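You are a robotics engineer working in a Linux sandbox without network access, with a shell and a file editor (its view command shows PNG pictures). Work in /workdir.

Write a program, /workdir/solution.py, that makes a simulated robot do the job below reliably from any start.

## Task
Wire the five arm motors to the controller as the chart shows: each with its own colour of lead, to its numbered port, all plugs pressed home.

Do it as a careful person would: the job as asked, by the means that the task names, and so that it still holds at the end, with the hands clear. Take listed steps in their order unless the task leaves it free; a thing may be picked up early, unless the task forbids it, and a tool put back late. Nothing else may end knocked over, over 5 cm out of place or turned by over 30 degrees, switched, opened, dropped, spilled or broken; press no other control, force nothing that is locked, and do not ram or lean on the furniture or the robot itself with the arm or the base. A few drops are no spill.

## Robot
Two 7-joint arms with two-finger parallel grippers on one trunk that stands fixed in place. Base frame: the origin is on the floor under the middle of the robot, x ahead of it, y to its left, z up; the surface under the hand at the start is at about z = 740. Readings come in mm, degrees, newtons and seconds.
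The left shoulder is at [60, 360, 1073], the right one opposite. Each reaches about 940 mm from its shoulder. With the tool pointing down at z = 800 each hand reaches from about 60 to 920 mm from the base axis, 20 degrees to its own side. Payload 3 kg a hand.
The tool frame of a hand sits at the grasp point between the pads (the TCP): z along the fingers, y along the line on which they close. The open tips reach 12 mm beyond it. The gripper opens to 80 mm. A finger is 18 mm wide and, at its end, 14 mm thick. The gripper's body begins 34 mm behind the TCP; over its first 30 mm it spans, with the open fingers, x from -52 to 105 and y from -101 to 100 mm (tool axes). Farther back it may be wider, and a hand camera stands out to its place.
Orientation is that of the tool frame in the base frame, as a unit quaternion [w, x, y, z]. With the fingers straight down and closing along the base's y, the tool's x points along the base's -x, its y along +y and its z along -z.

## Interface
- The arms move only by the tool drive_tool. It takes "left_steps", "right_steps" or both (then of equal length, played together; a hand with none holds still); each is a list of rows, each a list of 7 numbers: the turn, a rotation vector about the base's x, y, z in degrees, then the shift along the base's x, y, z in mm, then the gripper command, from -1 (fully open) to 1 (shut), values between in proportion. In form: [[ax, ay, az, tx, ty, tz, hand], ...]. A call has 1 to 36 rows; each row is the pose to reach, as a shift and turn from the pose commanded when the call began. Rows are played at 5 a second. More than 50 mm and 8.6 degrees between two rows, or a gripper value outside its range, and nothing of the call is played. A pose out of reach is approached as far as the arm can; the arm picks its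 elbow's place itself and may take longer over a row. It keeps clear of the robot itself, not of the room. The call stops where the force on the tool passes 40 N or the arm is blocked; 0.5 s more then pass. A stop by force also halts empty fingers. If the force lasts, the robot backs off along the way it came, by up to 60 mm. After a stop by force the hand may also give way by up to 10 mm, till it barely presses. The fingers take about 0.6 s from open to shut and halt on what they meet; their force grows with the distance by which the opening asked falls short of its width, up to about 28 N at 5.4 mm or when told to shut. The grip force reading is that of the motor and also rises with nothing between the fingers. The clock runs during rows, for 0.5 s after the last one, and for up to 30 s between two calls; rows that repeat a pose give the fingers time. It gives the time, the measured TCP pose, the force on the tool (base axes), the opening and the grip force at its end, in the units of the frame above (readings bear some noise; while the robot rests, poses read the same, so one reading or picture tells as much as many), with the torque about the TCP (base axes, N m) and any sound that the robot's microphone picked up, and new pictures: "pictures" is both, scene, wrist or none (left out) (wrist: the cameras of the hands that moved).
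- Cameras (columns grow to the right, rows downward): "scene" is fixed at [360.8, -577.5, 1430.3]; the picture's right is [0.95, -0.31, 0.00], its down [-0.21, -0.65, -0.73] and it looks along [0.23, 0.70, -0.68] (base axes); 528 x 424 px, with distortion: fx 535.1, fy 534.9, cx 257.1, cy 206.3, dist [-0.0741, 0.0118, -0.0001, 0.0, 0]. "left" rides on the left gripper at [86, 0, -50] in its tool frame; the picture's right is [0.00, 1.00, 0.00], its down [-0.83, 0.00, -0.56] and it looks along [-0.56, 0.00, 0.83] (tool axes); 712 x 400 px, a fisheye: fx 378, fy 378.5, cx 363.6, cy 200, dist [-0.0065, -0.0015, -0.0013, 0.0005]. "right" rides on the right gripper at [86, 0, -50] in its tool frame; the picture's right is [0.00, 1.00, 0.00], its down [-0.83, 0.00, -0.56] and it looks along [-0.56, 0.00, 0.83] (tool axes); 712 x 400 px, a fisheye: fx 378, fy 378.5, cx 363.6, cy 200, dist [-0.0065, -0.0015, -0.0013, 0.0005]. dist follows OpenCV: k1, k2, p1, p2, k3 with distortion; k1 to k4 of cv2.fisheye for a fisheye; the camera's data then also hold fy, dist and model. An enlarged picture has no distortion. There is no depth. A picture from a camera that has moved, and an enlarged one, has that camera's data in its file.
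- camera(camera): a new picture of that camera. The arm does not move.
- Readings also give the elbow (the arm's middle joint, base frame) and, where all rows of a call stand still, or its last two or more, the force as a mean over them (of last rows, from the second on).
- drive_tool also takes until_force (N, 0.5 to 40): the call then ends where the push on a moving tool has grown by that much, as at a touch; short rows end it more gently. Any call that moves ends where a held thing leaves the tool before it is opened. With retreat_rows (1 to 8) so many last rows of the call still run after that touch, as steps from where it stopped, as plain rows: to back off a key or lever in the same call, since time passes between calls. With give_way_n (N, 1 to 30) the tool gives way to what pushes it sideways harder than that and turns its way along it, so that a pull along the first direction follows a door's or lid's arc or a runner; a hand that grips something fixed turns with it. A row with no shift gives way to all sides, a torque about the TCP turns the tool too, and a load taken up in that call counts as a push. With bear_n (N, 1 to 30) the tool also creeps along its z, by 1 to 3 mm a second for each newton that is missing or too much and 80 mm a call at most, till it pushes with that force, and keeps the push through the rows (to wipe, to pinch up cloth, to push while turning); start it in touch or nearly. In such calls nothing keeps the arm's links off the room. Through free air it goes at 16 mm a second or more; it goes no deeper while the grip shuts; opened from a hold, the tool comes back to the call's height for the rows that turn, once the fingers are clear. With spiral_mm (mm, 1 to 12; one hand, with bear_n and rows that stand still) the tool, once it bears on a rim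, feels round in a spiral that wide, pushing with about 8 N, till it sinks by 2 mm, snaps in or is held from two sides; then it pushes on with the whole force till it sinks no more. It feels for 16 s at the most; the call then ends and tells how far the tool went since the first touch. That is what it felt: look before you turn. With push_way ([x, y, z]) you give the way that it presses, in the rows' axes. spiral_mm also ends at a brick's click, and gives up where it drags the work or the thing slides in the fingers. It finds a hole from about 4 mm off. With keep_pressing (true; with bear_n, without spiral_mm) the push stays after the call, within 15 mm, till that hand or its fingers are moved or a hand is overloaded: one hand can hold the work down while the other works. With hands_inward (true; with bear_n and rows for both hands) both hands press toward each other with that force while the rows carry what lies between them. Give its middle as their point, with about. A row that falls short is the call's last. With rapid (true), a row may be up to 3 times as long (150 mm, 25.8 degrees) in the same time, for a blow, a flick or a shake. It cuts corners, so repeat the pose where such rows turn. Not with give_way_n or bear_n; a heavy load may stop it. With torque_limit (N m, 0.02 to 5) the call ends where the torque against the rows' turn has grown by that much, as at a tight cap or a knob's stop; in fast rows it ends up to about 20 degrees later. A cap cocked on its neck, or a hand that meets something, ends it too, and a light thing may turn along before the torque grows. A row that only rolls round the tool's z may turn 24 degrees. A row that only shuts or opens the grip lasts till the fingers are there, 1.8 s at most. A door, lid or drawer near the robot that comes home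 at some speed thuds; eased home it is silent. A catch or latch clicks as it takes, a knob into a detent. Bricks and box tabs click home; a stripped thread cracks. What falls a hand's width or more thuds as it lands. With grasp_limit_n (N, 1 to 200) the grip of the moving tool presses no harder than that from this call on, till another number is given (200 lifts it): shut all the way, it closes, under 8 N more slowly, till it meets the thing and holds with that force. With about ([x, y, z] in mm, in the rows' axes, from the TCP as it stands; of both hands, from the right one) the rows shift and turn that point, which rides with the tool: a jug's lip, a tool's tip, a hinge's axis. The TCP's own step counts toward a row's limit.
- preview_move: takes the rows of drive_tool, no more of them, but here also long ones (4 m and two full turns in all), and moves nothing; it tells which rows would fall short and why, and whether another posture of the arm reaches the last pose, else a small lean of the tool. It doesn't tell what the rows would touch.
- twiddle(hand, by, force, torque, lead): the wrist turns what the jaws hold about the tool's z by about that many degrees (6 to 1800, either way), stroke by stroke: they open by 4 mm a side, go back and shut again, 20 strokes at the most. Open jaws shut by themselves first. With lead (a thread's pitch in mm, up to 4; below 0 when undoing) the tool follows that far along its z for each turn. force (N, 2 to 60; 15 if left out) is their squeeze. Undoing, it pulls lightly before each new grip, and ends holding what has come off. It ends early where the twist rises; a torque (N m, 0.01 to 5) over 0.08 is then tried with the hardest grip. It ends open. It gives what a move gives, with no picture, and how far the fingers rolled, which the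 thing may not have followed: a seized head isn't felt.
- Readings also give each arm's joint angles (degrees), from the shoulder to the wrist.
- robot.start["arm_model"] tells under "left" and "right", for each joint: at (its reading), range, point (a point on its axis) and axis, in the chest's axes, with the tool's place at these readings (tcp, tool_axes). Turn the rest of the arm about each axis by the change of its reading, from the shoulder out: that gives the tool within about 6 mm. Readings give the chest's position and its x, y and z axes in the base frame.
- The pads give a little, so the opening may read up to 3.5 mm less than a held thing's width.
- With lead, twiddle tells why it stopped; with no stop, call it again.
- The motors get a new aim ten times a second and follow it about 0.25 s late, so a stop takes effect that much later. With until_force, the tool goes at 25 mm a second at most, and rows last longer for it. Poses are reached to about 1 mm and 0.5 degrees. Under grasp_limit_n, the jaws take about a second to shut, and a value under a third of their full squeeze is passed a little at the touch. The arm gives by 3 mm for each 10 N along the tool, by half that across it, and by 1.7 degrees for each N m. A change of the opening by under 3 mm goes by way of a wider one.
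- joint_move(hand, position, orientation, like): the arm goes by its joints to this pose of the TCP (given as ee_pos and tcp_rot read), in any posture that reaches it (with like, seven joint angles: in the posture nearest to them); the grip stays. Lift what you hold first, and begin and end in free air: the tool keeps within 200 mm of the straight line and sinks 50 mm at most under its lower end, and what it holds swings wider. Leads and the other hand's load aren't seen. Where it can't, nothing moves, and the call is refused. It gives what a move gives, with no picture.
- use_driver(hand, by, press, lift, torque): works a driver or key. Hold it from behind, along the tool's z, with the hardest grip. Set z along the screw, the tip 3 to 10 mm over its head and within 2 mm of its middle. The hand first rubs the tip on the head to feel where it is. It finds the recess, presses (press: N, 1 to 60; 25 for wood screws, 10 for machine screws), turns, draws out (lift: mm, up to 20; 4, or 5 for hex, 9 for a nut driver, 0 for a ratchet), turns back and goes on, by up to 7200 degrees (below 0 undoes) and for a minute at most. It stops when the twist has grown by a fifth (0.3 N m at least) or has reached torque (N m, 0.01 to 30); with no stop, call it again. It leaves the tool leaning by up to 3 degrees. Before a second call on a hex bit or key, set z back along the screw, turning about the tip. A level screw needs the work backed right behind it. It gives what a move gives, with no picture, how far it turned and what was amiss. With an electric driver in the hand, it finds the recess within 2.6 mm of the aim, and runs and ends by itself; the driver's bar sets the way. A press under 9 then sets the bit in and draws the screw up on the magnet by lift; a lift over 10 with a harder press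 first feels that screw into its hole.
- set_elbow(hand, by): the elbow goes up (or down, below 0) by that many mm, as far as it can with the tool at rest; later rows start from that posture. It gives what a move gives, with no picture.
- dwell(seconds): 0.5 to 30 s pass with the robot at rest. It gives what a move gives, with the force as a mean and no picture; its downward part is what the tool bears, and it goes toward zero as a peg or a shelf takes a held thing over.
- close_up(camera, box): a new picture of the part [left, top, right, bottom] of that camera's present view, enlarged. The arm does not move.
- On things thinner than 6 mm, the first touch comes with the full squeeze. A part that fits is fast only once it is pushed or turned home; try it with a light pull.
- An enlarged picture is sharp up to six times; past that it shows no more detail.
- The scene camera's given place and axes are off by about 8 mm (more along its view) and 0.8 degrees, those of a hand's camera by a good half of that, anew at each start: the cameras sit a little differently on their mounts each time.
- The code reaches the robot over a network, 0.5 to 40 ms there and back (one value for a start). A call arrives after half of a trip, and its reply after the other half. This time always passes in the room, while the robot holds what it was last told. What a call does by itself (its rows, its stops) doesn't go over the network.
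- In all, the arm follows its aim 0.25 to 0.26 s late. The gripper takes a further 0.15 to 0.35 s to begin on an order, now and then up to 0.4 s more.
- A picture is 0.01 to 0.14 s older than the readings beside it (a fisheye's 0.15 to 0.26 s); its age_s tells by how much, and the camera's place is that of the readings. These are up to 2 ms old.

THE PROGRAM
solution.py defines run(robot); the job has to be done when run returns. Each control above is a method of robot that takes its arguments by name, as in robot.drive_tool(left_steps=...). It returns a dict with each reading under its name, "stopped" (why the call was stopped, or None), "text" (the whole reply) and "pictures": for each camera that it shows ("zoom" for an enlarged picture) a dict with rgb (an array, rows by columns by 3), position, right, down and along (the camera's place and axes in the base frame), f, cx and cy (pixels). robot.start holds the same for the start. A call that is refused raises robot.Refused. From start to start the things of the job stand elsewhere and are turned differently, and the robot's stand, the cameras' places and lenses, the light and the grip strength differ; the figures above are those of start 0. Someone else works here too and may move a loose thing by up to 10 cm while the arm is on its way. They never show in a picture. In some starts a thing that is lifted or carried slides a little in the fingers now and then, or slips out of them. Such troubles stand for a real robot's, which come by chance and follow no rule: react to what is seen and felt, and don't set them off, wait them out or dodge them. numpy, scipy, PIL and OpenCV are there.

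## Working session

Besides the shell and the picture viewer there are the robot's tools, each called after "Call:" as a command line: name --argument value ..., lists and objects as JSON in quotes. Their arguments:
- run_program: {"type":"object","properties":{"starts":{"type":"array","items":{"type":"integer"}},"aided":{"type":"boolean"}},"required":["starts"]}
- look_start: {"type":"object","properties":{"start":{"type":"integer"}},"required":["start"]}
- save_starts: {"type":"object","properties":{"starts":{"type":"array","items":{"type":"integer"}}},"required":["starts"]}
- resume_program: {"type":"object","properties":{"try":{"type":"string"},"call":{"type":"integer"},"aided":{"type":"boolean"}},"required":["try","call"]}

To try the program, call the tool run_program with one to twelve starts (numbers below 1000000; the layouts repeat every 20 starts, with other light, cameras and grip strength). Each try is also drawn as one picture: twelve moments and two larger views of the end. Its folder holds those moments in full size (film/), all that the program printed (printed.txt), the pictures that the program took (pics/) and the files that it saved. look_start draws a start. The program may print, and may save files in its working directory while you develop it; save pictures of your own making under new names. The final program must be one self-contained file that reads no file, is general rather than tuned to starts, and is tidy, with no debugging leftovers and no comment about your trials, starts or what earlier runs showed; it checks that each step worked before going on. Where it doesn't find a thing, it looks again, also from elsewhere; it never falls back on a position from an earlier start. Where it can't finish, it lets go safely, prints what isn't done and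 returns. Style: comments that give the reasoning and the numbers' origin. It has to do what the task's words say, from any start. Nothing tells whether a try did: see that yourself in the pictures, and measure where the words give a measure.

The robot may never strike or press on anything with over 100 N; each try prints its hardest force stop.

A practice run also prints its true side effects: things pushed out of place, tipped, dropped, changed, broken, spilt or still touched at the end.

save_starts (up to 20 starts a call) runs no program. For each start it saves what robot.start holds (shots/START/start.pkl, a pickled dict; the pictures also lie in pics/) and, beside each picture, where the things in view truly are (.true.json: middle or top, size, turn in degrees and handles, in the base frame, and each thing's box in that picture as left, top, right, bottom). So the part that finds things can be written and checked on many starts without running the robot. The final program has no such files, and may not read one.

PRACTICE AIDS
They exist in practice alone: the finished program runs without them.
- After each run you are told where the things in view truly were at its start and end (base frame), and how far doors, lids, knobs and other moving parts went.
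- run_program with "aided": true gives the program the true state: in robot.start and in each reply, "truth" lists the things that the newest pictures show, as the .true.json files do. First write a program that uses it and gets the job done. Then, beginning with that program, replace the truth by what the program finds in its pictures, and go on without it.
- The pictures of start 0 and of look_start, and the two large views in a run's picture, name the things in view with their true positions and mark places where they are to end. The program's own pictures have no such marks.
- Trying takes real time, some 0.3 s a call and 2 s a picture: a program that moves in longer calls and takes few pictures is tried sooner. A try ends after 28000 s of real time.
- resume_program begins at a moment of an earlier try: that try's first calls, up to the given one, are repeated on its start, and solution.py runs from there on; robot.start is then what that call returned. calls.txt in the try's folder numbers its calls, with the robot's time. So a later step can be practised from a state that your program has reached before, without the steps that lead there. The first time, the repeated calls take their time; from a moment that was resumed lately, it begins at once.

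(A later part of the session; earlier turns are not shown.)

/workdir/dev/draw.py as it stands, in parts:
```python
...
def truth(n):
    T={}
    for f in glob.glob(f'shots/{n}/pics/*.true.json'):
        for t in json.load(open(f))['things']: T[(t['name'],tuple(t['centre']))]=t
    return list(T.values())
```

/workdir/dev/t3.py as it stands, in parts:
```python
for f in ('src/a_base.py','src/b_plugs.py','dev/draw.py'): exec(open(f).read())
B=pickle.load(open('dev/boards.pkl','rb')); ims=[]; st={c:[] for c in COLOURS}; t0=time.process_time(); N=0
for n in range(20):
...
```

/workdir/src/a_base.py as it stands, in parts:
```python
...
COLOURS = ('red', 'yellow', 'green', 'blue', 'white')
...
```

```bash
cd /workdir; cat dev/e7.py; echo -----; cat dev/e6.py; ls runs runs/*| head -150; cat dev/mont.py
```

```text
def take_hanging(b, M, col, guess):
    s = -SIDE[M]; az = 90 * s; R = level(az)
    b.grip[M] = 1 - 50 / 40
    b.move(M, guess - 90 * R[:, 2], R); b.show(M, 'look')
    r = b.keep('hang', b.r.camera(camera=M))
    for k in range(1):
        o = b.plugs(col, r); r = b.r.dwell(seconds=.5)
        if 'truth' not in r: break
    P, yaw, tilt = min(o, key=lambda t: t[0][2])
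    b.zoom(M, P, 'hangz')
    yaw = (yaw + 90) % 180 - 90; R = level(az + np.clip(yaw, -30, 30))
    g = P - 8 * UP - 2 * R[:, 2]
    b.move(M, g - 40 * R[:, 2], R); b.settle(M, g - 40 * R[:, 2], R); b.plugs(col, b.zoom(M, P, 'hangz'))
    b.move(M, b.cmd[M][0] + 40 * R[:, 2], step=15); b.settle(M, g, R)
    b.jaws(M, 0); b.show(M, 'took'); b.plugs(col, b.zoom(M, P, 'held', 30))
def regrip(b, C, col, flip):
    M = OTHER[C]; p, Q = b.pose(M); a = Q[:, 0]
    front = p + 2 * Q[:, 2]; R = frame(Q[:, 2] * flip, a); g = front - 23 * a
    b.grip[C] = 1 - 34 / 40
    pre = g - 70 * a - 40 * Q[:, 2] * 0
    b.move(C, pre + 60 * UP, R); b.move(C, pre, R); b.settle(C, pre, R); b.show(C, 'pre'); b.plugs(col, b.zoom(C, front, 'rear'))
    b.keep('pre', b.r.camera(camera='scene'))
    b.move(C, b.cmd[C][0] + g - pre, step=15, until_force=5); b.settle(C, g, R); b.show(C, 'at')
    b.jaws(C, 0); b.show(C, 'both'); b.show(M)
    b.keep('both', b.r.camera(camera='scene'))
    b.jaws(M, 34); b.move(M, p - 50 * Q[:, 2], step=20)
    b.plugs(col, b.zoom(C, front, 'inC', 30)); b.zoom(M, front, 'inC_M', 30)
def insert(b, C, col, xy):
    R = upright(); top = np.r_[xy, 790 + 23.]
    b.move(C, top + 20 * UP, R, step=20); b.settle(C, top + 20 * UP, R, .4); b.show(C, 'over'); b.plugs(col, b.zoom(C, top - 20 * UP, 'over', 30))
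    b.move(C, b.cmd[C][0] - 23 * UP, step=3, until_force=16); b.show(C, 'in'); b.plugs(col, b.zoom(C, top - 20 * UP, 'in', 30))

def rest(b):
    t0 = time.time(); col = 'red'; C = 'left'; M = 'right'; s = 1
    port = np.array([689.7, 101.7]); motor = np.array([580.7, 163.7])
    b.move(C, [470, -30, 1070], upright(145), step=25)
    take_hanging(b, M, col, np.array([430, 0, 890.])); print(time.time() - t0)
    wait = np.r_[port, 880] - 165 * heading(25)
    b.go({C: (np.r_[port, 980], upright()), M: (wait + [0, 0, 40], level(55, 35))}, step=25); b.show(M, 'wait')
    b.go({C: (np.r_[port, 870], upright()), M: (wait, None)}, step=25); b.show(M, 'wait')
    b.keep('wait', b.r.camera(camera='scene')); b.keep('wait', b.r.camera(camera=M))
    insert(b, C, col, port); print(time.time() - t0)
    b.jaws(C, 30); b.move(C, np.r_[port, 1000], step=25); b.show(C, 'left')
    b.keep('one', b.r.camera(camera='scene'))
    regrip(b, C, col, -1); print(time.time() - t0)
    b.move(M, [430, -180, 950], level(90, 35))
    b.move(C, np.r_[motor, 880], upright(), step=25)
    insert(b, C, col, motor)
    b.jaws(C, 30); b.move(C, np.r_[motor, 1000], step=25); b.plugs(col)
    print(time.time() - t0)
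def collect(b):
    t0 = time.time(); T = {}
    def note(r):
        for t in r['truth']:
            if 'plug' in t['name']:
                L = [u for u in T.get(t['name'], []) if np.linalg.norm(np.subtract(u['centre'], t['centre'])) > 10]; T[t['name']] = L + [t]
        return r
    note(b.r.start)
    b.go({h: ([640, 400 * SIDE[h], 1080], upright(90 * SIDE[h])) for h in HANDS})
    for h in HANDS: note(b.keep('survey', b.r.camera(camera=h)))
    for k, col in enumerate(['white', 'green', 'yellow', 'blue']):
        t = min(T[col + ' plug'], key=lambda t: t['centre'][0]); P = np.array(t['centre'])
        C = 'left' if P[1] > 0 else 'right'; M = OTHER[C]; s = SIDE[C]
        far = P[0] > 830; th = np.radians(45 if far else 20)
        a = heading(t['yaw'] - 90 * s + (25 if far else 0)); z = a * np.sin(th) - UP * np.cos(th); R = frame((1 if far else -1) * (a * np.cos(th) + UP * np.sin(th)), z)
        g = np.r_[(P - 4 * a)[:2], 755.5]; b.grip[C] = 1 - 34 / 40; b.grip[M] = -.25
        b.go({C: (g + 70 * UP, R), M: ([420, -s * 130, 900], level(90 * s))}); b.show(C, col)
        b.keep(col + '_table', b.r.camera(camera=C))
        b.move(C, g + 3 * UP); b.settle(C, g, R, 1); b.jaws(C, 0); b.show(C, 'pick')
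        b.move(C, g + 320 * UP); b.move(C, [420, -s * 50, 1120], upright(90 * s * (-1 if far else 1)))
        P = min(b.plugs(col, b.keep(col + '_hang', b.r.camera(camera=M))), key=lambda t: t[0][2])[0]
        b.zoom(M, P, col + '_hangz')
        b.move(M, P - 8 * UP - 45 * heading(90 * s + 25), level(90 * s + 25)); b.show(M); b.plugs(col, b.zoom(M, P, col + '_hangz'))
        b.move(M, [420, -s * 250, 950], level(90 * s))
        b.move(C, [340 + 60 * (k % 2), s * (60 + 150 * (k % 2)), 900]); b.move(C, [340 + 60 * (k % 2), s * (200 + 150 * (k % 2)), 775]); b.jaws(C, 50)
        b.move(C, [380, s * 300, 1000]); b.keep('laid', b.r.camera(camera=C)); print(time.time() - t0, b.last['time_s'])
def run(robot):
    print(time.strftime('%T')); b = Bot(robot); (rest if which() == 0 else collect)(b); print(time.strftime('%T'))
-----
def take_hanging(b, M, col, guess):
    s = -SIDE[M]; az = 90 * s; R = level(az)
    b.grip[M] = 1 - 50 / 40
    b.move(M, guess - 90 * R[:, 2], R); b.show(M, 'look')
    r = b.keep('hang', b.r.camera(camera=M))
    for k in range(8):
        o = b.plugs(col, r); r = b.r.dwell(seconds=.5)
        if 'truth' not in r: break
    P, yaw, tilt = min(o, key=lambda t: t[0][2])
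    b.zoom(M, P, 'hangz')
    yaw = (yaw + 90) % 180 - 90; R = level(az + np.clip(yaw, -30, 30))
    g = P - 8 * UP - 2 * R[:, 2]
    b.move(M, g - 40 * R[:, 2], R); b.settle(M, g - 40 * R[:, 2], R); b.plugs(col, b.zoom(M, P, 'hangz'))
    b.move(M, b.cmd[M][0] + 40 * R[:, 2], step=15); b.settle(M, g, R)
    b.jaws(M, 0); b.show(M, 'took'); b.plugs(col, b.zoom(M, P, 'held', 30))
def regrip(b, C, col, flip):
    M = OTHER[C]; p, Q = b.pose(M); a = Q[:, 0]
    front = p + 2 * Q[:, 2]; R = frame(Q[:, 2] * flip, a); g = front - 23 * a
    b.grip[C] = 1 - 34 / 40
    pre = g - 70 * a - 40 * Q[:, 2] * 0
    b.move(C, pre + 60 * UP, R); b.move(C, pre, R); b.settle(C, pre, R); b.show(C, 'pre'); b.plugs(col, b.zoom(C, front, 'rear'))
    b.keep('pre', b.r.camera(camera='scene'))
    b.move(C, b.cmd[C][0] + g - pre, step=15, until_force=5); b.settle(C, g, R); b.show(C, 'at')
    b.jaws(C, 0); b.show(C, 'both'); b.show(M)
    b.keep('both', b.r.camera(camera='scene'))
    b.jaws(M, 34); b.move(M, p - 50 * Q[:, 2], step=20)
    b.plugs(col, b.zoom(C, front, 'inC', 30)); b.zoom(M, front, 'inC_M', 30)
def insert(b, C, col, xy):
    R = upright(); top = np.r_[xy, 790 + 23.]
    b.move(C, top + 20 * UP, R, step=20); b.settle(C, top + 20 * UP, R, .4); b.show(C, 'over'); b.plugs(col, b.zoom(C, top - 20 * UP, 'over', 30))
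    b.move(C, b.cmd[C][0] - 23 * UP, step=3, until_force=16); b.show(C, 'in'); b.plugs(col, b.zoom(C, top - 20 * UP, 'in', 30))
def run(robot):
    b = Bot(robot); t0 = time.time(); col = 'red'; C = 'left'; M = 'right'; s = 1
    port = np.array([689.7, 101.7]); motor = np.array([580.7, 163.7])
    yaw = -14; a = heading(yaw - 90); R = frame(-a, -UP); g = np.array([641, 288, 753.]) - 5 * a
    b.grip[C] = 1 - 30 / 40
    b.go({C: (g + 60 * UP, R), M: ([420, -200, 900], level(90))}); b.move(C, g + 4 * UP); b.settle(C, g, R)
    b.jaws(C, 0); b.show(C, 'pick')
    b.move(C, g + 320 * UP, step=30); b.move(C, [420, -40, 1120], upright(90), step=30); b.show(C, 'up')
    take_hanging(b, M, col, np.array([420, 45, 890.]))
    b.go({M: ([420, 0, 950], level(90, 35)), C: ([420, 110, 1090], None)}, step=20)
    b.keep('rel', b.r.camera(camera='scene'))
    b.jaws(C, 40); b.move(C, [420, 120, 1130])
    b.plugs(col)
    regrip(b, C, col, 1)
    b.go({C: ([420, -40, 1070], upright(90)), M: ([420, -130, 890], level(90))}, step=25)
    take_hanging(b, M, col, np.array([420, 55, 890.]))
    b.keep('two', b.r.camera(camera='scene'))
    wait = np.r_[port - 165 * heading(25), 880]
    b.go({C: (np.r_[port, 980], upright()), M: (wait + [0, 0, 40], level(55, 35))}, step=20); b.show(M, 'wait')
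    b.go({C: (np.r_[port, 870], upright()), M: (wait, None)}, step=20); b.show(M, 'wait')
    b.keep('wait', b.r.camera(camera='scene'))
    insert(b, C, col, port)
    b.jaws(C, 30); b.move(C, np.r_[port, 1000], step=25); b.show(C, 'left')
    b.keep('one', b.r.camera(camera='scene'))
    regrip(b, C, col, -1)
    b.move(M, [430, -180, 950], level(90, 35))
    b.move(C, np.r_[motor, 880], upright(), step=25)
    insert(b, C, col, motor)
    b.jaws(C, 30); b.move(C, np.r_[motor, 1000], step=25); b.plugs(col)
    print(time.time() - t0)
runs:
002_start0
003_start0
004_start0
004_start20
005_start0
006_start0
006_start20
007_start0
008_start0
009_start0
010_start3

runs/002_start0:
a.pkl
a_left.png
az.pkl
az_zoom.png
b.pkl
b_right.png
bz.pkl
bz2.pkl
bz2_zoom.png
bz_zoom.png
c.pkl
c_left.png
calls.txt
cz.pkl
cz_zoom.png
film
film.png
pics
printed.txt
solution.py

runs/003_start0:
a.pkl
a_left.png
b.pkl
b_left.png
c.pkl
c_right.png
calls.txt
d.pkl
d_right.png
e.pkl
e_right.png
f.pkl
f_right.png
film
film.png
g.pkl
g_left.png
pics
printed.txt
solution.py

runs/004_start0:
calls.txt
film
film.png
left0.pkl
left0_left.png
left1.pkl
left1_left.png
left2.pkl
left2_left.png
left3.pkl
left3_left.png
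pics
printed.txt
right0.pkl
right0_right.png
right1.pkl
right1_right.png
right2.pkl
right2_right.png
right3.pkl
right3_right.png
solution.py
views.pkl

runs/004_start20:
calls.txt
film
film.png
left0.pkl
left0_left.png
left1.pkl
left1_left.png
left2.pkl
left2_left.png
left3.pkl
left3_left.png
pics
printed.txt
right0.pkl
right0_right.png
right1.pkl
right1_right.png
right2.pkl
right2_right.png
right3.pkl
right3_right.png
solution.py
views.pkl

runs/005_start0:
a.pkl
a_left.png
b.pkl
b_zoom.png
c.pkl
c_zoom.png
calls.txt
d.pkl
d_left.png
e.pkl
e_left.png
f.pkl
f_right.png
film
film.png
pics
printed.txt
solution.py

runs/006_start0:
a.pkl
a_zoom.png
b.pkl
b_zoom.png
calls.txt
film
film.png
pics
printed.txt
solution.py

runs/006_start20:
calls.txt
film
film.png
pics
printed.txt
solution.py

runs/007_start0:
01hang.pkl
calls.txt
import sys
from PIL import Image
# usage: mont.py out ncol maxw files...
out,nc,mw=sys.argv[1],int(sys.argv[2]),int(sys.argv[3]); ims=[Image.open(f).convert('RGB') for f in sys.argv[4:]]
ims=[i.resize((mw,int(i.height*mw/i.width)),Image.LANCZOS) for i in ims]
rows=[ims[i:i+nc] for i in range(0,len(ims),nc)]
M=Image.new('RGB',(mw*nc,sum(max(i.height for i in r) for r in rows))); y=0
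for r in rows:
    for k,i in enumerate(r): M.paste(i,(k*mw,y))
    y+=max(i.height for i in r)
M.save(out)
```

View /workdir/start0/pics/000_scene.png

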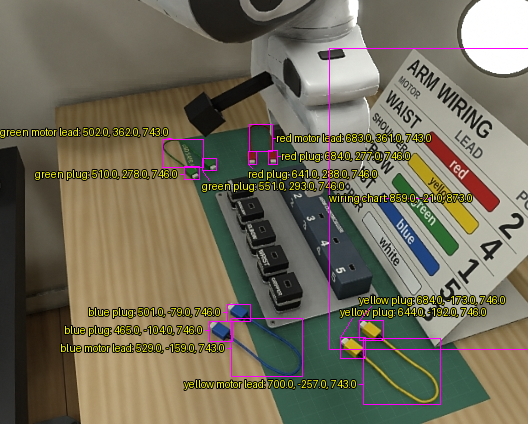

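View /workdir/shots/3/pics/000_left.png

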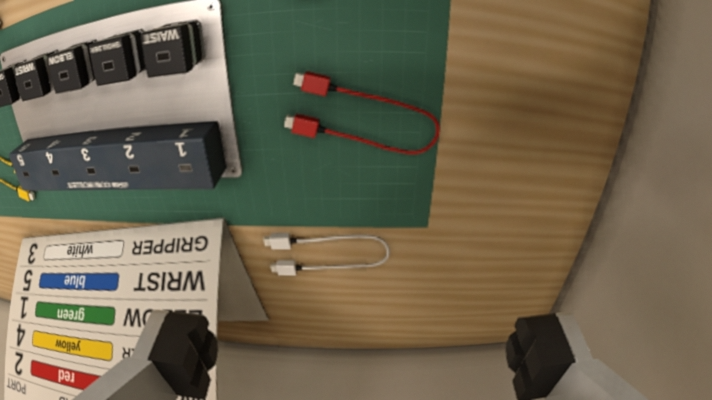

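```bash
cd /workdir; ls runs/008_start0/*.pkl runs/009_start0/*.pkl; cat runs/008_start0/printed.txt | cut -c1-220 | head -70; cat runs/009_start0/printed.txt | cut -c1-220 | head -60
python3 - <<'E'
import pickle,glob,cv2,numpy as np
ims=[]
for f in sorted(glob.glob('runs/008_start0/*.pkl')+glob.glob('runs/009_start0/*.pkl')):
    r=pickle.load(open(f,'rb'))
    if 'zoom' in r['pictures']:
        im=cv2.resize(r['pictures']['zoom']['rgb'],(330,330),interpolation=cv2.INTER_AREA).copy(); cv2.putText(im,f[5:8]+f[15:],(3,14),0,.5,(255,255,0)); ims.append(im)
ims+= [ims[0]*0]*(-len(ims)%6)
cv2.imwrite('m.png',np.vstack([np.hstack(ims[i:i+6]) for i in range(0,len(ims),6)])[...,::-1])
E
```

```text
runs/008_start0/01hang.pkl
runs/008_start0/02hangz.pkl
runs/008_start0/03hangz.pkl
runs/008_start0/04held.pkl
runs/008_start0/05rel.pkl
runs/008_start0/06rear.pkl
runs/008_start0/07pre.pkl
runs/008_start0/08both.pkl
runs/008_start0/09inC.pkl
runs/008_start0/10inC_M.pkl
runs/008_start0/11hang.pkl
runs/008_start0/12hangz.pkl
runs/008_start0/13hangz.pkl
runs/008_start0/14held.pkl
runs/008_start0/15two.pkl
runs/009_start0/01hang.pkl
runs/009_start0/02hangz.pkl
runs/009_start0/03hangz.pkl
runs/009_start0/04held.pkl
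runs/009_start0/05wait.pkl
runs/009_start0/06wait.pkl
runs/009_start0/07over.pkl
runs/009_start0/08in.pkl
runs/009_start0/09one.pkl
runs/009_start0/10rear.pkl
runs/009_start0/11pre.pkl
runs/009_start0/12both.pkl
runs/009_start0/13inC.pkl
runs/009_start0/14inC_M.pkl
runs/009_start0/15over.pkl
runs/009_start0/16in.pkl
pick l t 10.4 [642.3, 293.1, 752.5] e [ 0.7 -1.1  0.2] F [-0.3, 0.1, -0.2] w 16.1 27.9 q [ -3  38   9 116 -13  26 -89]
up l t 17.7 [418.3, -40.5, 1119.6] e [-1.7 -0.5 -0.4] F [0.2, -0.3, 0.2] w 16.1 27.7 q [ 11  -4  36 116   3  68 -44]
look r t 19.6 [418.9, -47.3, 889.8] e [-1.1 -2.3 -0.2] F [-0.2, 0.1, -0.7] w 50.0 0.1 q [  46   25  -28  146  113   97 -165]
   plugs None [([419, -46, 1113], 0.0, 90), ([431, 19, 878], 153.0, 7)]
   plugs 20.7 [([419, -46, 1113], 0.0, 90), ([431, 19, 878], 153.0, 7)]
   plugs 21.7 [([419, -46, 1113], 0.0, 90), ([431, 19, 878], 153.0, 7)]
   plugs 22.7 [([419, -46, 1113], 0.0, 90), ([431, 19, 878], 153.0, 7)]
   plugs 23.7 [([419, -46, 1113], 0.0, 90), ([431, 19, 878], 153.0, 7)]
   plugs 24.8 [([419, -46, 1113], 0.0, 90), ([431, 19, 878], 153.0, 7)]
   plugs 25.8 [([419, -46, 1113], 0.0, 90), ([431, 19, 878], 153.0, 7)]
   plugs 26.8 [([419, -46, 1113], 0.0, 90), ([431, 19, 878], 153.0, 7)]
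   plugs None [([419, -46, 1113], 0.0, 90), ([431, 19, 878], 153.0, 7)]
took r t 37.0 [430.4, 17.5, 870.1] e [-0.1 -0.4  0.1] F [0.1, 0.3, 0.1] w 16.4 27.6 q [  53   25  -15  149  156   86 -171]
   plugs None [([419, -46, 1113], 0.0, 90), ([431, 18, 879], 153.0, 2)]
   plugs None [([492, 101, 785], -58.0, 39), ([420, 5, 955], -180.0, 37)]
pre l t 46.9 [419.6, 53.9, 1024.1] e [0.5 0.5 1. ] F [0.2, 0.3, 0.1] w 34.2 0.0 q [ 24 -16  12 148  55  39 -97]
   plugs None [([463, 27, 766], -55.0, 26), ([420, 5, 956], -180.0, 37)]
at l t 51.9 [419.3, 13.9, 967.2] e [-0.2  0.3  1.3] F [-0.7, -0.7, 0.8] w 34.2 0.1 q [  27   -4   14  145   64   29 -104]
both l t 53.1 [419.4, 13.9, 967.2] e [-0.1  0.3  1.3] F [0.2, 0.0, 0.3] w 16.4 28.1 q [  27   -4   14  145   64   29 -104]
 r t 53.1 [419.6, -0.6, 949.1] e [-0.4 -0.6 -0.9] F [-0.5, 0.3, -0.4] w 16.4 27.6 q [  56    1  -19  144   98   41 -137]
   plugs None [([437, 60, 760], -50.0, 20), ([420, 5, 955], -180.0, 37)]
look r t 60.2 [419.4, -36.2, 889.6] e [-0.6 -1.2 -0.4] F [-0.1, -0.9, 0.1] w 50.5 0.0 q [  43   24  -23  146  113   94 -166]
   plugs None [([440, 1, 878], -62.0, 20), ([422, -42, 1056], -180.0, 2)]
   plugs 61.2 [([440, 1, 878], -62.0, 20), ([422, -42, 1056], -180.0, 2)]
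   plugs 62.2 [([440, 1, 878], -62.0, 20), ([422, -42, 1056], -180.0, 2)]
   plugs 63.3 [([440, 1, 878], -62.0, 20), ([422, -42, 1056], -180.0, 2)]
   plugs 64.3 [([440, 1, 878], -62.0, 20), ([422, -42, 1056], -180.0, 2)]
   plugs 65.3 [([440, 1, 878], -62.0, 20), ([422, -42, 1056], -180.0, 2)]
   plugs 66.3 [([440, 1, 878], -62.0, 20), ([422, -42, 1056], -180.0, 2)]
   plugs 67.3 [([440, 1, 878], -62.0, 20), ([422, -42, 1056], -180.0, 2)]
   plugs None [([440, 1, 878], -62.0, 20), ([422, -42, 1056], -180.0, 2)]
took r t 76.2 [439.0, -1.0, 869.6] e [-0.1 -0.5  0. ] F [-0.2, 0.4, 0.7] w 20.2 27.4 q [  48   24  -12  150  157   86 -173]
   plugs None [([439, 1, 879], -60.0, 17), ([422, -42, 1056], -180.0, 2)]
Traceback (most recent call last):
  File "solution.py", line 114, in run
    wait = np.r_[port - 165 * heading(25), 880]
                 ~~~~~^~~~~~~~~~~~~~~~~~~
ValueError: operands could not be broadcast together with shapes (2,) (3,) 
18:44:10
look r t 62.0 [431.4, -88.9, 891.4] e [1.4 1.1 1.4] F [-0.2, 0.0, 0.1] w 50.2 0.0 q [  39   25  -28  146  105   99 -166]
   plugs None [([447, 5, 877], -13.0, 19), ([469, -30, 1056], -125.0, 2)]
   plugs None [([447, 5, 877], -13.0, 19), ([469, -30, 1056], -125.0, 2)]
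took r t 73.4 [447.3, 3.2, 869.8] e [ 1.2  2.  -0.6] F [0.0, 0.6, 0.2] w 16.3 27.3 q [  46   28  -18  144  134   89 -168]
   plugs None [([448, 5, 876], -14.0, 19), ([469, -30, 1056], -125.0, 2)]
39.11695647239685
wait r t 76.8 [542.4, 34.3, 919.2] e [ 2.2  2.3 -0.8] F [0.1, -0.1, 0.3] w 16.3 27.9 q [  55   20  -15  122  137   22 -144]
wait r t 78.9 [541.3, 34.2, 879.5] e [ 1.1  2.2 -0.5] F [0.1, 0.5, 0.8] w 16.3 28.2 q [  56   24  -16  122  142   26 -148]
over l t 83.5 [689.9, 102.4, 833.4] e [-0.5  0.8 -0.3] F [0.1, 0.5, -0.7] w 16.3 28.5 q [14 41  9 96 -8 43 27]
   plugs None [([544, 39, 884], -36.0, 16), ([691, 102, 819], -90.0, 2)]
in l t 86.2 [688.9, 101.8, 815.3] e [-1.5  0.2  4.6] F [-3.1, 1.4, 8.0] w 16.3 28.1 q [15 42  9 96 -8 42 27]
   plugs None [([544, 38, 884], -36.0, 16), ([689, 102, 800], -90.0, 2)]
88.32782554626465
left l t 91.1 [687.6, 102.5, 1000.2] e [-2.1  0.8  0.2] F [1.1, -0.3, 0.0] w 30.4 0.0 q [13 26 10 93 -5 61 25]
pre l t 96.5 [572.2, 78.9, 955.3] e [-0.6  0.5 -0.3] F [0.5, -0.1, 0.0] w 34.2 0.0 q [  8  20  12 112  34  63  57]
   plugs None [([544, 38, 884], -36.0, 16), ([617, 79, 758], 46.0, 73)]
at l t 103.1 [549.4, 46.1, 898.3] e [-0.8  1.5  0.4] F [-0.3, -0.1, 0.0] w 34.2 0.1 q [ 11  24  14 115  36  54  55]
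both l t 104.2 [549.5, 46.1, 898.3] e [-0.7  1.5  0.4] F [-0.1, 0.1, 0.0] w 16.4 27.9 q [ 11  24  14 115  36  54  55]
 r t 104.2 [541.2, 34.4, 879.7] e [ 1.   2.4 -0.3] F [-0.8, -0.1, -0.3] w 16.4 28.3 q [  56   24  -16  122  142   26 -148]
   plugs None [([544, 38, 884], -36.0, 16), ([617, 80, 758], 40.0, 77)]
146.25545573234558
over l t 115.2 [580.5, 163.5, 832.8] e [-1.3  0.1  0.6] F [0.1, 0.6, -0.5] w 16.4 28.0 q [ 14  24   6 126  -5  30  24]
   plugs None [([581, 164, 816], -90.0, 19), ([618, 91, 756], -45.0, 90)]
   NOTE ["stopped in row 9 (left hand): the force on the tool changed by as much as was asked; the commanded pose now lies on the row's line, as far along as the tool got"]
in l t 117.5 [581.8, 164.1, 823.0] e [0. 0. 0.] F [-0.8, 0.4, 1.8] w 16.4 27.9 q [ 14  25   6 126  -5  29  24]
   plugs None [([583, 164, 806], -90.0, 19), ([617, 92, 756], -46.0, 90)]
   plugs None [([574, 181, 958], -119.0, 22), ([608, 129, 834], -41.0, 42)]
190.6934154033661
18:47:21
```

View /workdir/m.png

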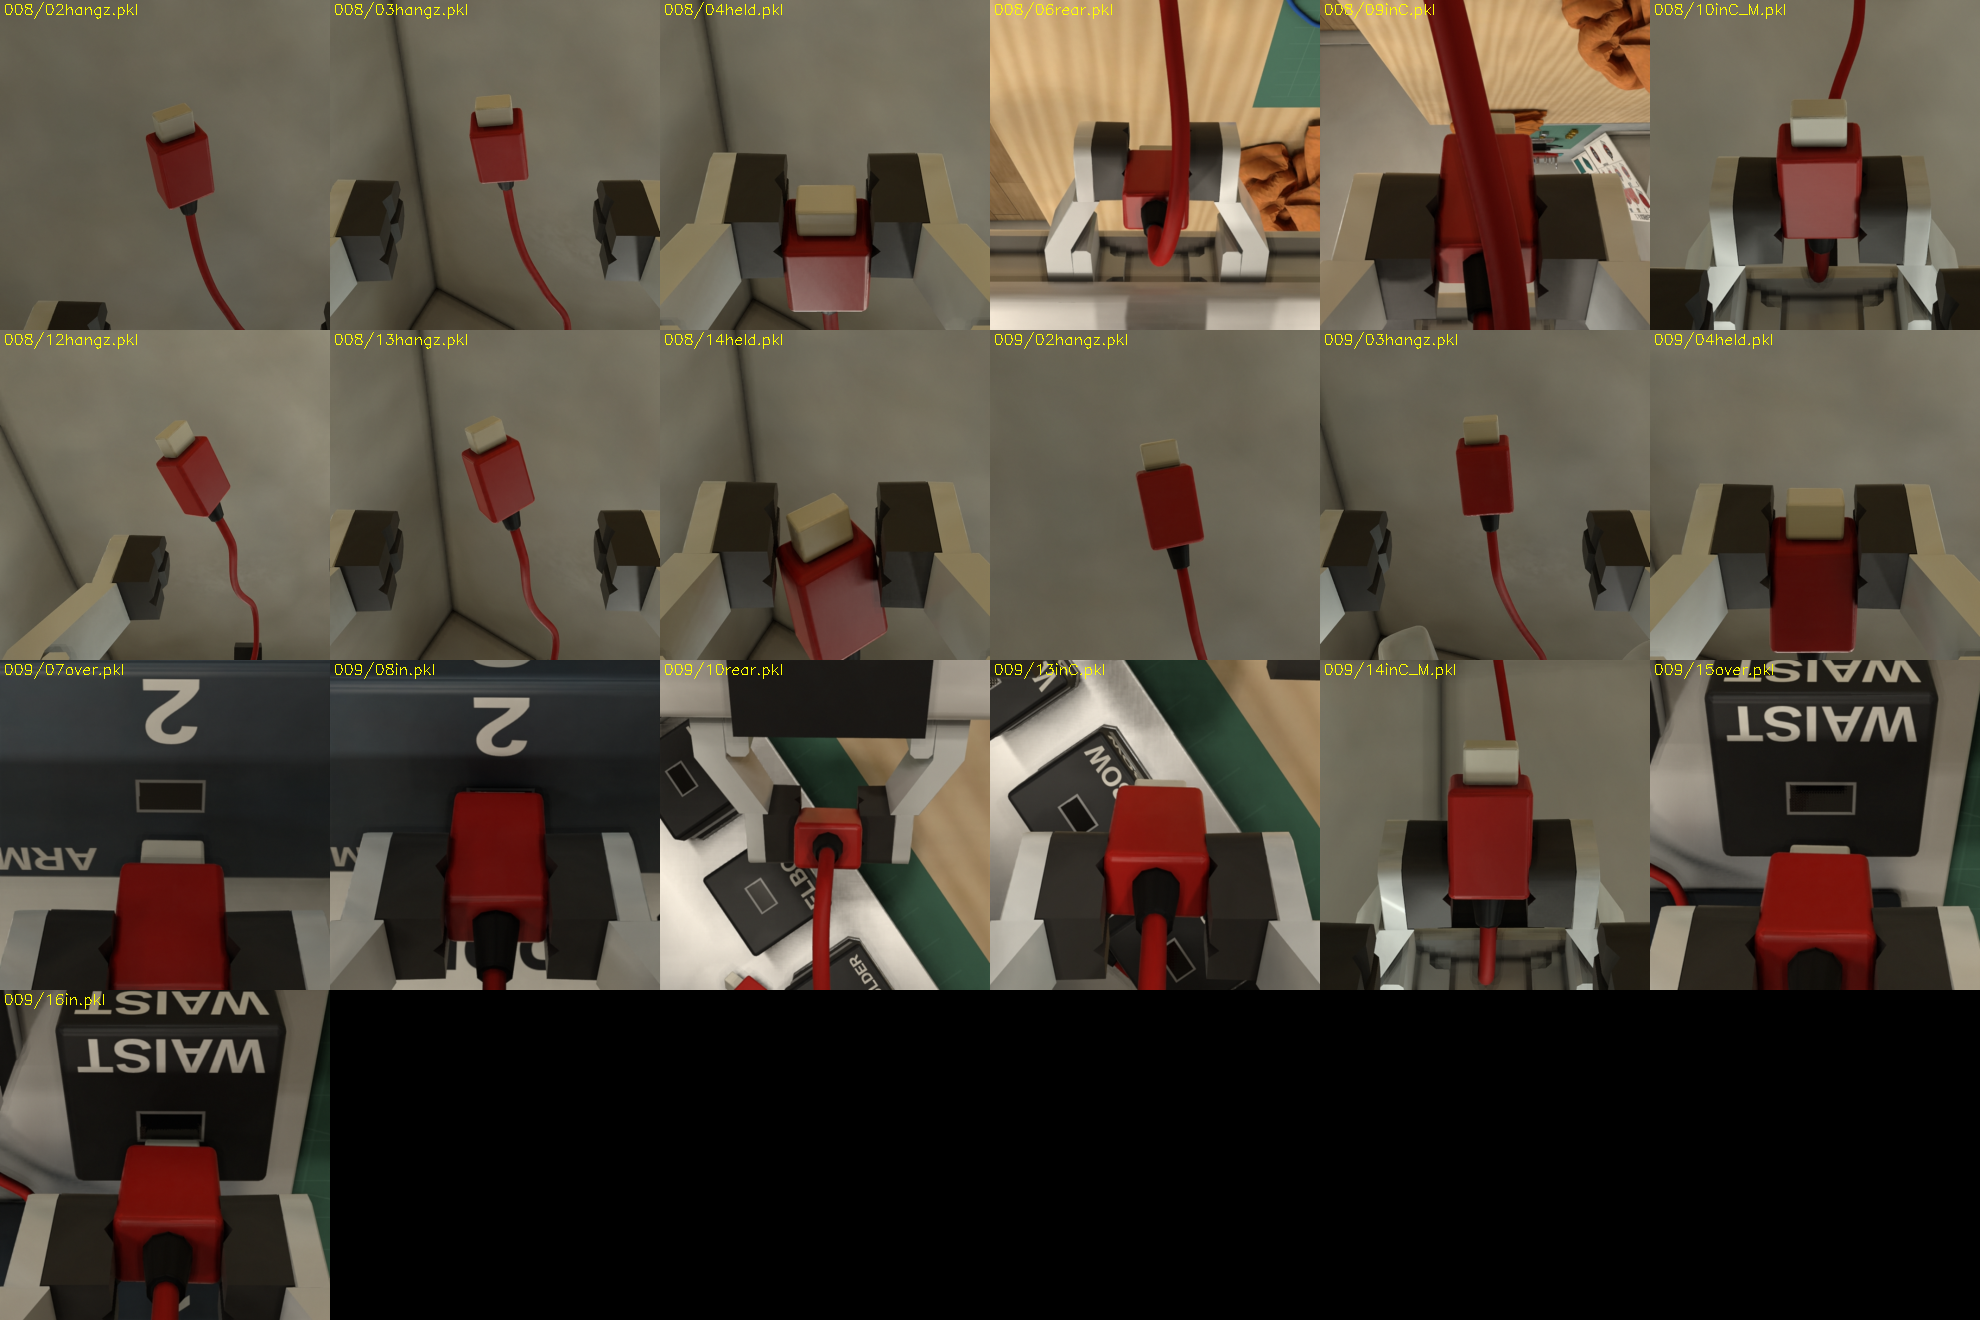

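```bash
cd /workdir; python3 - <<'E'
import pickle,numpy as np
a=pickle.load(open('runs/008_start0/01hang.pkl','rb')); b=pickle.load(open('runs/008_start0/02hangz.pkl','rb'))
for r in (a,b):
    for k,p in r['pictures'].items(): print(k,{x:(y if x!='rgb' else y.shape) for x,y in p.items()})
print(b.keys()); print(b['text'][:600])
s=pickle.load(open('shots/3/start.pkl','rb')); print(s.keys()); print(s['text'][:1500])
E
grep -h -i "heard\|snap\|stopped" runs/*/printed.txt | cut -c1-260 | sort | uniq | head -20; head -20 runs/009_start0/calls.txt | cut -c1-200; cat dev/e3.py
```

```text
right {'position': array([418.4, -98.2, 802.8]), 'right': array([-1.    , -0.0015,  0.002 ]), 'down': array([ 0.0025, -0.5635,  0.8261]), 'along': array([-2.000e-04,  8.261e-01,  5.635e-01]), 'f': 378.0, 'cx': 363.6, 'cy': 200.0, 'fy': 378.5, 'dist': array([-0.0065, -0.0015, -0.0013,  0.0005]), 'model': 'fisheye', 'age_s': 0.165, 'rgb': (400, 712, 3)}
zoom {'position': array([418.4, -98.4, 802.9]), 'right': array([-1.    , -0.0014,  0.0017]), 'down': array([ 0.0022, -0.5631,  0.8263]), 'along': array([-2.000e-04,  8.263e-01,  5.631e-01]), 'f': 990.5, 'cx': 472.0, 'cy': 388.8, 'age_s': 0.162, 'rgb': (712, 712, 3)}
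dict_keys(['stopped', 'text', '2.62 times; it has an f, cx and cy of its own', 'truth', 'pictures'])
2.62 times; it has an f, cx and cy of its own
dict_keys(['stopped', 'text', 'time_s', 'left_ee_pos', 'left_tcp_rot', 'left_ft_force', 'left_moment', 'left_gripper_width', 'left_grasp_force', 'left_joint angles', 'left_elbow', 'right_ee_pos', 'right_tcp_rot', 'right_ft_force', 'right_moment', 'right_gripper_width', 'right_grasp_force', 'right_joint angles', 'right_elbow', 'chest position', 'chest axes', 'pictures', 'arm_model'])
time_s: 0.0
left_ee_pos: [657.6, 232.9, 1038.4]
left_tcp_rot: [0.0, 0.0, 1.0, 0.0]
left_ft_force: [0.2, 0.1, -0.6]
left_moment: [0.0, 0.03, 0.0]
left_gripper_width: 79.7
left_grasp_force: 0.0
left_joint angles: [7.2, 12.5, 5.2, 107.2, -1.3, 60.3, 12.9]
left_elbow: [204.7, 333.3, 1363.4]
right_ee_pos: [492.4, -249.5, 1090.3]
right_tcp_rot: [0.0, 0.0, 1.0, 0.0]
right_ft_force: [0.7, -0.4, 0.4]
right_moment: [0.01, -0.02, -0.03]
right_gripper_width: 79.7
right_grasp_force: 0.0
right_joint angles: [5.5, -18.5, 8.2, 135.4, 2.9, 63.0, 12.0]
right_elbow: [36.1, -353.2, 1399.9]
chest position: [0.0, -0.1, 1073.0]
chest axes: [[1.0, 0.0, 0.0], [0.0, 1.0, 0.0], [0.0, 0.0, 1.0]]
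   NOTE ["stopped in row 7 (left hand): the force on the tool changed by as much as was asked; the commanded pose now lies on the row's line, as far along as the tool got"]
   NOTE ["stopped in row 9 (left hand): the force on the tool changed by as much as was asked; the commanded pose now lies on the row's line, as far along as the tool got"]
   NOTE ['hardest press of base, trunk or arm so far: 45 N', 'stops so far: 21, the hardest at 40 N', 'stopped in row 9 (right hand): the force on the tool passed its limit at 40 N (the readings are from after the stop); the commanded pose is now the measured 
   NOTE ['heard: pop']
   NOTE ['heard: snap']
   NOTE ['the left forearm leant on something, up to 17 N', 'stops so far: 2', 'stopped in row 8 (left hand): the arm was blocked; the commanded pose is now the measured one']
   NOTE ['the left forearm leant on something, up to 18 N', 'hardest press of base, trunk or arm so far: 45 N', 'stops so far: 22, the hardest at 40 N', 'stopped in row 4 (left hand): the arm was blocked (forearm on something outside); the commanded pose is no
   NOTE ['the left forearm leant on something, up to 19 N', 'heard: thud', 'hardest press of base, trunk or arm so far: 33 N', 'stops so far: 6, the hardest at 40 N']
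   NOTE ['the left forearm leant on something, up to 21 N', 'stops so far: 3', 'stopped in row 2 (left hand): the arm was blocked; the commanded pose is now the measured one']
   NOTE ['the left forearm leant on something, up to 25 N', 'hardest press of base, trunk or arm so far: 45 N', 'stops so far: 15, the hardest at 40 N', 'stopped in row 2 (left hand): the arm was blocked; the commanded pose is now the measured one']
   NOTE ['the left forearm leant on something, up to 25 N', 'hardest press of base, trunk or arm so far: 45 N', 'stops so far: 17, the hardest at 40 N', 'stopped in row 2 (left hand): the arm was blocked; the commanded pose is now the measured one']
   NOTE ['the left forearm leant on something, up to 26 N', 'hardest press of base, trunk or arm so far: 48 N', 'stops so far: 26, the hardest at 40 N', 'stopped in row 3 (left hand): the arm was blocked (upper arm on something outside); the commanded pose is 
   NOTE ['the left forearm leant on something, up to 27 N', 'hardest press of base, trunk or arm so far: 45 N', 'stops so far: 19, the hardest at 40 N', 'stopped in row 1 (left hand): the arm was blocked (forearm on something outside); the commanded pose is no
   NOTE ['the left forearm leant on something, up to 27 N', 'hardest press of base, trunk or arm so far: 45 N', 'stops so far: 20, the hardest at 40 N', 'stopped in row 3 (left hand): the arm was blocked (forearm on something outside); the commanded pose is no
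   NOTE ['the left forearm leant on something, up to 29 N', 'hardest press of base, trunk or arm so far: 35 N', 'stops so far: 10, the hardest at 40 N', 'stopped in row 2 (left hand): the arm was blocked; the commanded pose is now the measured one']
   NOTE ['the left forearm leant on something, up to 29 N', 'stops so far: 4, the hardest at 40 N', 'stopped in row 8 (right hand): the force on the tool passed its limit at 40 N (the readings are from after the stop); the commanded pose is now the measured on
   NOTE ['the left forearm leant on something, up to 31 N', 'hardest press of base, trunk or arm so far: 45 N', 'stops so far: 18, the hardest at 40 N', 'stopped in row 2 (left hand): the arm was blocked; the commanded pose is now the measured one']
   NOTE ['the left forearm leant on something, up to 33 N', 'hardest press of base, trunk or arm so far: 45 N', 'stops so far: 12, the hardest at 40 N', 'stopped in row 3 (left hand): the arm was blocked (forearm on something outside); the commanded pose is no
   NOTE ['the left forearm leant on something, up to 33 N', 'stops so far: 1', 'stopped in row 22 (left hand): the arm was blocked; the commanded pose is now the measured one']
   NOTE ['the left forearm leant on something, up to 34 N', 'hardest press of base, trunk or arm so far: 33 N', 'stops so far: 7, the hardest at 40 N', 'stopped in row 2 (left hand): the arm was blocked (forearm on something outside); the commanded pose is now
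1 4.8 s drive_tool
2 6.3 s drive_tool
3 7.0 s drive_tool
4 7.8 s drive_tool
5 8.5 s drive_tool
6 9.3 s drive_tool
7 10.4 s drive_tool
8 13.7 s drive_tool
9 17.6 s drive_tool
10 19.6 s drive_tool
11 19.6 s camera
12 20.6 s dwell
13 21.6 s dwell
14 22.7 s dwell
15 23.7 s dwell
16 24.7 s dwell
17 25.7 s dwell
18 26.7 s dwell
19 27.8 s dwell
20 27.8 s close_up
CAM = np.array([86, 0, -50.])
def box_at(c, P, half):
    u, v = project(c, P); return [int(u - half), int(v - half), int(u + half), int(v + half)]
def run(robot):
    b = Bot(robot); out = []
    for h, sg in (('left', 1), ('right', -1)):
        k = 0
        for yaw, tilt, tgt, dist in [(0, 0, (632, 33 + sg * 60, 790), 230), (0, 20, (610, 33 + sg * 90, 790), 170), (-sg * 70, 10, (632, 33 + sg * 60, 790), 190), (sg * 60, 10, (632, 33 + sg * 30, 790), 190)]:
            R = rz(yaw) @ ry(tilt) @ DOWN
            along = R @ np.array([-0.56, 0, 0.83])
            b.move(h, np.array(tgt) - dist * along - R @ CAM, R, hold=2); b.show(h)
            r = b.save(f'{h}{k}', robot.camera(camera=h)); c = r['pictures'][h]; c['tcp'] = b.pose(h); c['hand'] = h; out.append(c)
            for dy in (-90, 0, 90):
                bx = box_at(c, np.array([632, tgt[1] + dy * 0.7, 790]), 130)
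                bx = [max(0, bx[0]), max(0, bx[1]), min(712, bx[2]), min(400, bx[3])]
                z = robot.close_up(camera=h, box=bx)['pictures']['zoom']; z['tcp'] = b.pose(h); z['hand'] = h; out.append(z)
            k += 1
        b.move(h, [520, sg * 330, 1050], DOWN)
    pickle.dump(out, open('views.pkl', 'wb'))
```

```bash
cd /workdir; cat > dev/t.py <<'E'
for f in ('src/a_base.py','dev/draw.py'): exec(open(f).read())
B=pickle.load(open('dev/boards.pkl','rb'))
for n in range(20):
    T=truth(n); print(n, np.round(B[n][0][:2]), end=' ')
    for c in COLOURS:
        P=[]
        for t in T:
            if t['name']==c+' plug' and not any(np.linalg.norm(np.subtract(t['centre'],p['centre']))<10 for p in P): P.append(t)
        print(c[0],[(int(t['centre'][0]),int(t['centre'][1]),int(t['yaw'])) for t in P],end=' ')
    print()
print(sorted({t['name'] for n in range(20) for t in truth(n)}))
E
python3 dev/t.py
```

```text
0 [576.  35.] r [(641, 288, -14), (684, 277, -15)] y [(644, -192, 26), (684, -173, 26)] g [(510, 278, 21), (551, 293, 20)] b [(465, -104, 35), (501, -79, 35)] w [(777, 230, 14), (820, 241, 14)] 
1 [581. -13.] r [(640, 211, 24), (680, 229, 24)] y [(658, -202, -28), (697, -222, -28)] g [(483, 189, -31), (521, 167, -31)] b [(478, -196, 19), (519, -182, 19)] w [(729, 219, -9), (772, 212, -9)] 
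2 [587.  29.] r [(632, 251, -21), (673, 235, -21)] y [(651, -205, -10), (695, -212, -10)] g [(488, 242, 5), (532, 246, 5)] b [(433, -136, 34), (470, -111, 34)] w [(819, 188, 24), (860, 206, 24)] 
3 [616. -55.] r [(676, 186, -16), (718, 174, -16)] y [(756, -251, -20), (797, -266, -20)] g [(540, 178, 6), (583, 183, 6)] b [(507, -203, -32), (545, -227, -32)] w [(865, 133, 3), (909, 135, 2)] 
4 [589.   7.] r [(632, 189, -4), (676, 186, -4)] y [(652, -238, 8), (696, -232, 8)] g [(522, 221, -8), (565, 214, -8)] b [(462, -196, -17), (504, -208, -17)] w [(765, 165, 9), (809, 172, 9)] 
5 [576.  43.] r [(630, 262, -19), (671, 247, -19)] y [(672, -169, 14), (715, -158, 14)] g [(455, 208, 4), (499, 212, 4)] b [(541, -187, 10), (584, -179, 10)] w [(753, 177, -29), (792, 155, -30)] 
6 [569. -76.] r [(632, 182, 24), (671, 184, 16)] y [(654, -318, 24), (695, -300, 24)] g [(542, 158, -8), (586, 161, -8)] b [(560, -275, 9), (604, -268, 9)] w [(710, 206, 2), (754, 207, 2)] 
7 [565.  16.] r [(641, 232, -24), (681, 214, -24)] y [(687, -192, 5), (731, -189, 5)] g [(549, 238, 9), (592, 246, 9)] b [(462, -185, 18), (504, -172, 18)] w [(749, 150, -22), (790, 134, -22)] 
8 [621. -55.] r [(687, 168, -10), (730, 159, -9)] y [(725, -278, 1), (769, -277, 1)] g [(466, 62, -13), (509, 52, -13)] b [(518, -204, 16), (560, -192, 16)] w [(788, 188, 23), (828, 205, 21)] 
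9 [571.  33.] r [(639, 230, -3), (683, 227, -3)] y [(700, -160, 12), (743, -151, 12)] g [(427, 208, -21), (468, 192, -21)] b [(434, -61, -3), (478, -64, -3)] w [(762, 249, -22), (803, 233, -22)] 
10 [575. -49.] r [(622, 126, -6), (666, 122, -6)] y [(689, -282, -16), (731, -294, -16)] g [(434, 8, 37), (469, 34, 37)] b [(521, -254, 14), (564, -243, 14)] w [(761, 143, 19), (803, 157, 18)] 
11 [620. -20.] r [(686, 224, -2), (730, 223, -2)] y [(704, -236, -13), (747, -246, -13)] g [(522, 205, -12), (566, 196, -12)] b [(608, -238, 14), (651, -227, 17)] w [(812, 229, -4), (856, 226, -4)] 
12 [625. -43.] r [(684, 180, -3), (728, 177, -3)] y [(727, -251, -25), (767, -269, -25)] g [(553, 164, 22), (594, 180, 21)] b [(518, -157, 6), (562, -152, 6)] w [(787, 175, -17), (829, 162, -17)] 
13 [581.  51.] r [(650, 296, 1), (694, 297, 1)] y [(641, -166, 15), (684, -155, 15)] g [(525, 245, 28), (564, 266, 28)] b [(500, -182, 21), (542, -166, 21)] w [(675, 243, -18), (717, 230, -18)] 
14 [568. -36.] r [(630, 137, 17), (672, 150, 17)] y [(663, -298, -39), (698, -326, -39)] g [(429, 75, -30), (467, 52, -31)] b [(516, -226, -38), (551, -253, -38)] w [(709, 214, -30), (747, 192, -30)] 
15 [575.  24.] r [(623, 290, -5), (666, 286, -5)] y [(699, -186, 31), (737, -163, 31)] g [(515, 271, -23), (556, 253, -23)] b [(528, -190, 6), (572, -186, 6)] w [(752, 239, 14), (794, 250, 14)] 
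16 [571.  60.] r [(622, 265, 17), (664, 278, 17)] y [(657, -155, 6), (700, -151, 6)] g [(523, 275, 3), (567, 277, 3)] b [(508, -120, -34), (545, -144, -34)] w [(773, 212, 5), (817, 215, 5)] 
17 [619.  24.] r [(678, 280, 17), (720, 292, 16)] y [(767, -181, 1), (811, -181, 1)] g [(496, 129, 6), (539, 133, 6)] b [(484, -44, -11), (527, -53, -11)] w [(792, 206, 22), (833, 222, 22)] 
18 [629.  39.] r [(682, 272, 8), (725, 278, 8)] y [(771, -180, -29), (809, -201, -29)] g [(478, 230, -17), (520, 217, -17)] b [(642, -162, -11), (685, -171, -11)] w [(768, 262, -17), (810, 249, -17)] 
19 [579.  45.] r [(634, 254, 7), (678, 259, 6)] y [(692, -152, -31), (728, -176, -33)] g [(476, 127, 19), (517, 142, 19)] b [(538, -176, 32), (576, -155, 31)] w [(715, 268, -8), (758, 262, -8)] 
['blue motor lead', 'blue plug', 'green motor lead', 'green plug', 'red motor lead', 'red plug', 'rumpled club t-shirt', 'white motor lead', 'white plug', 'wiring chart', 'yellow motor lead', 'yellow plug']
```

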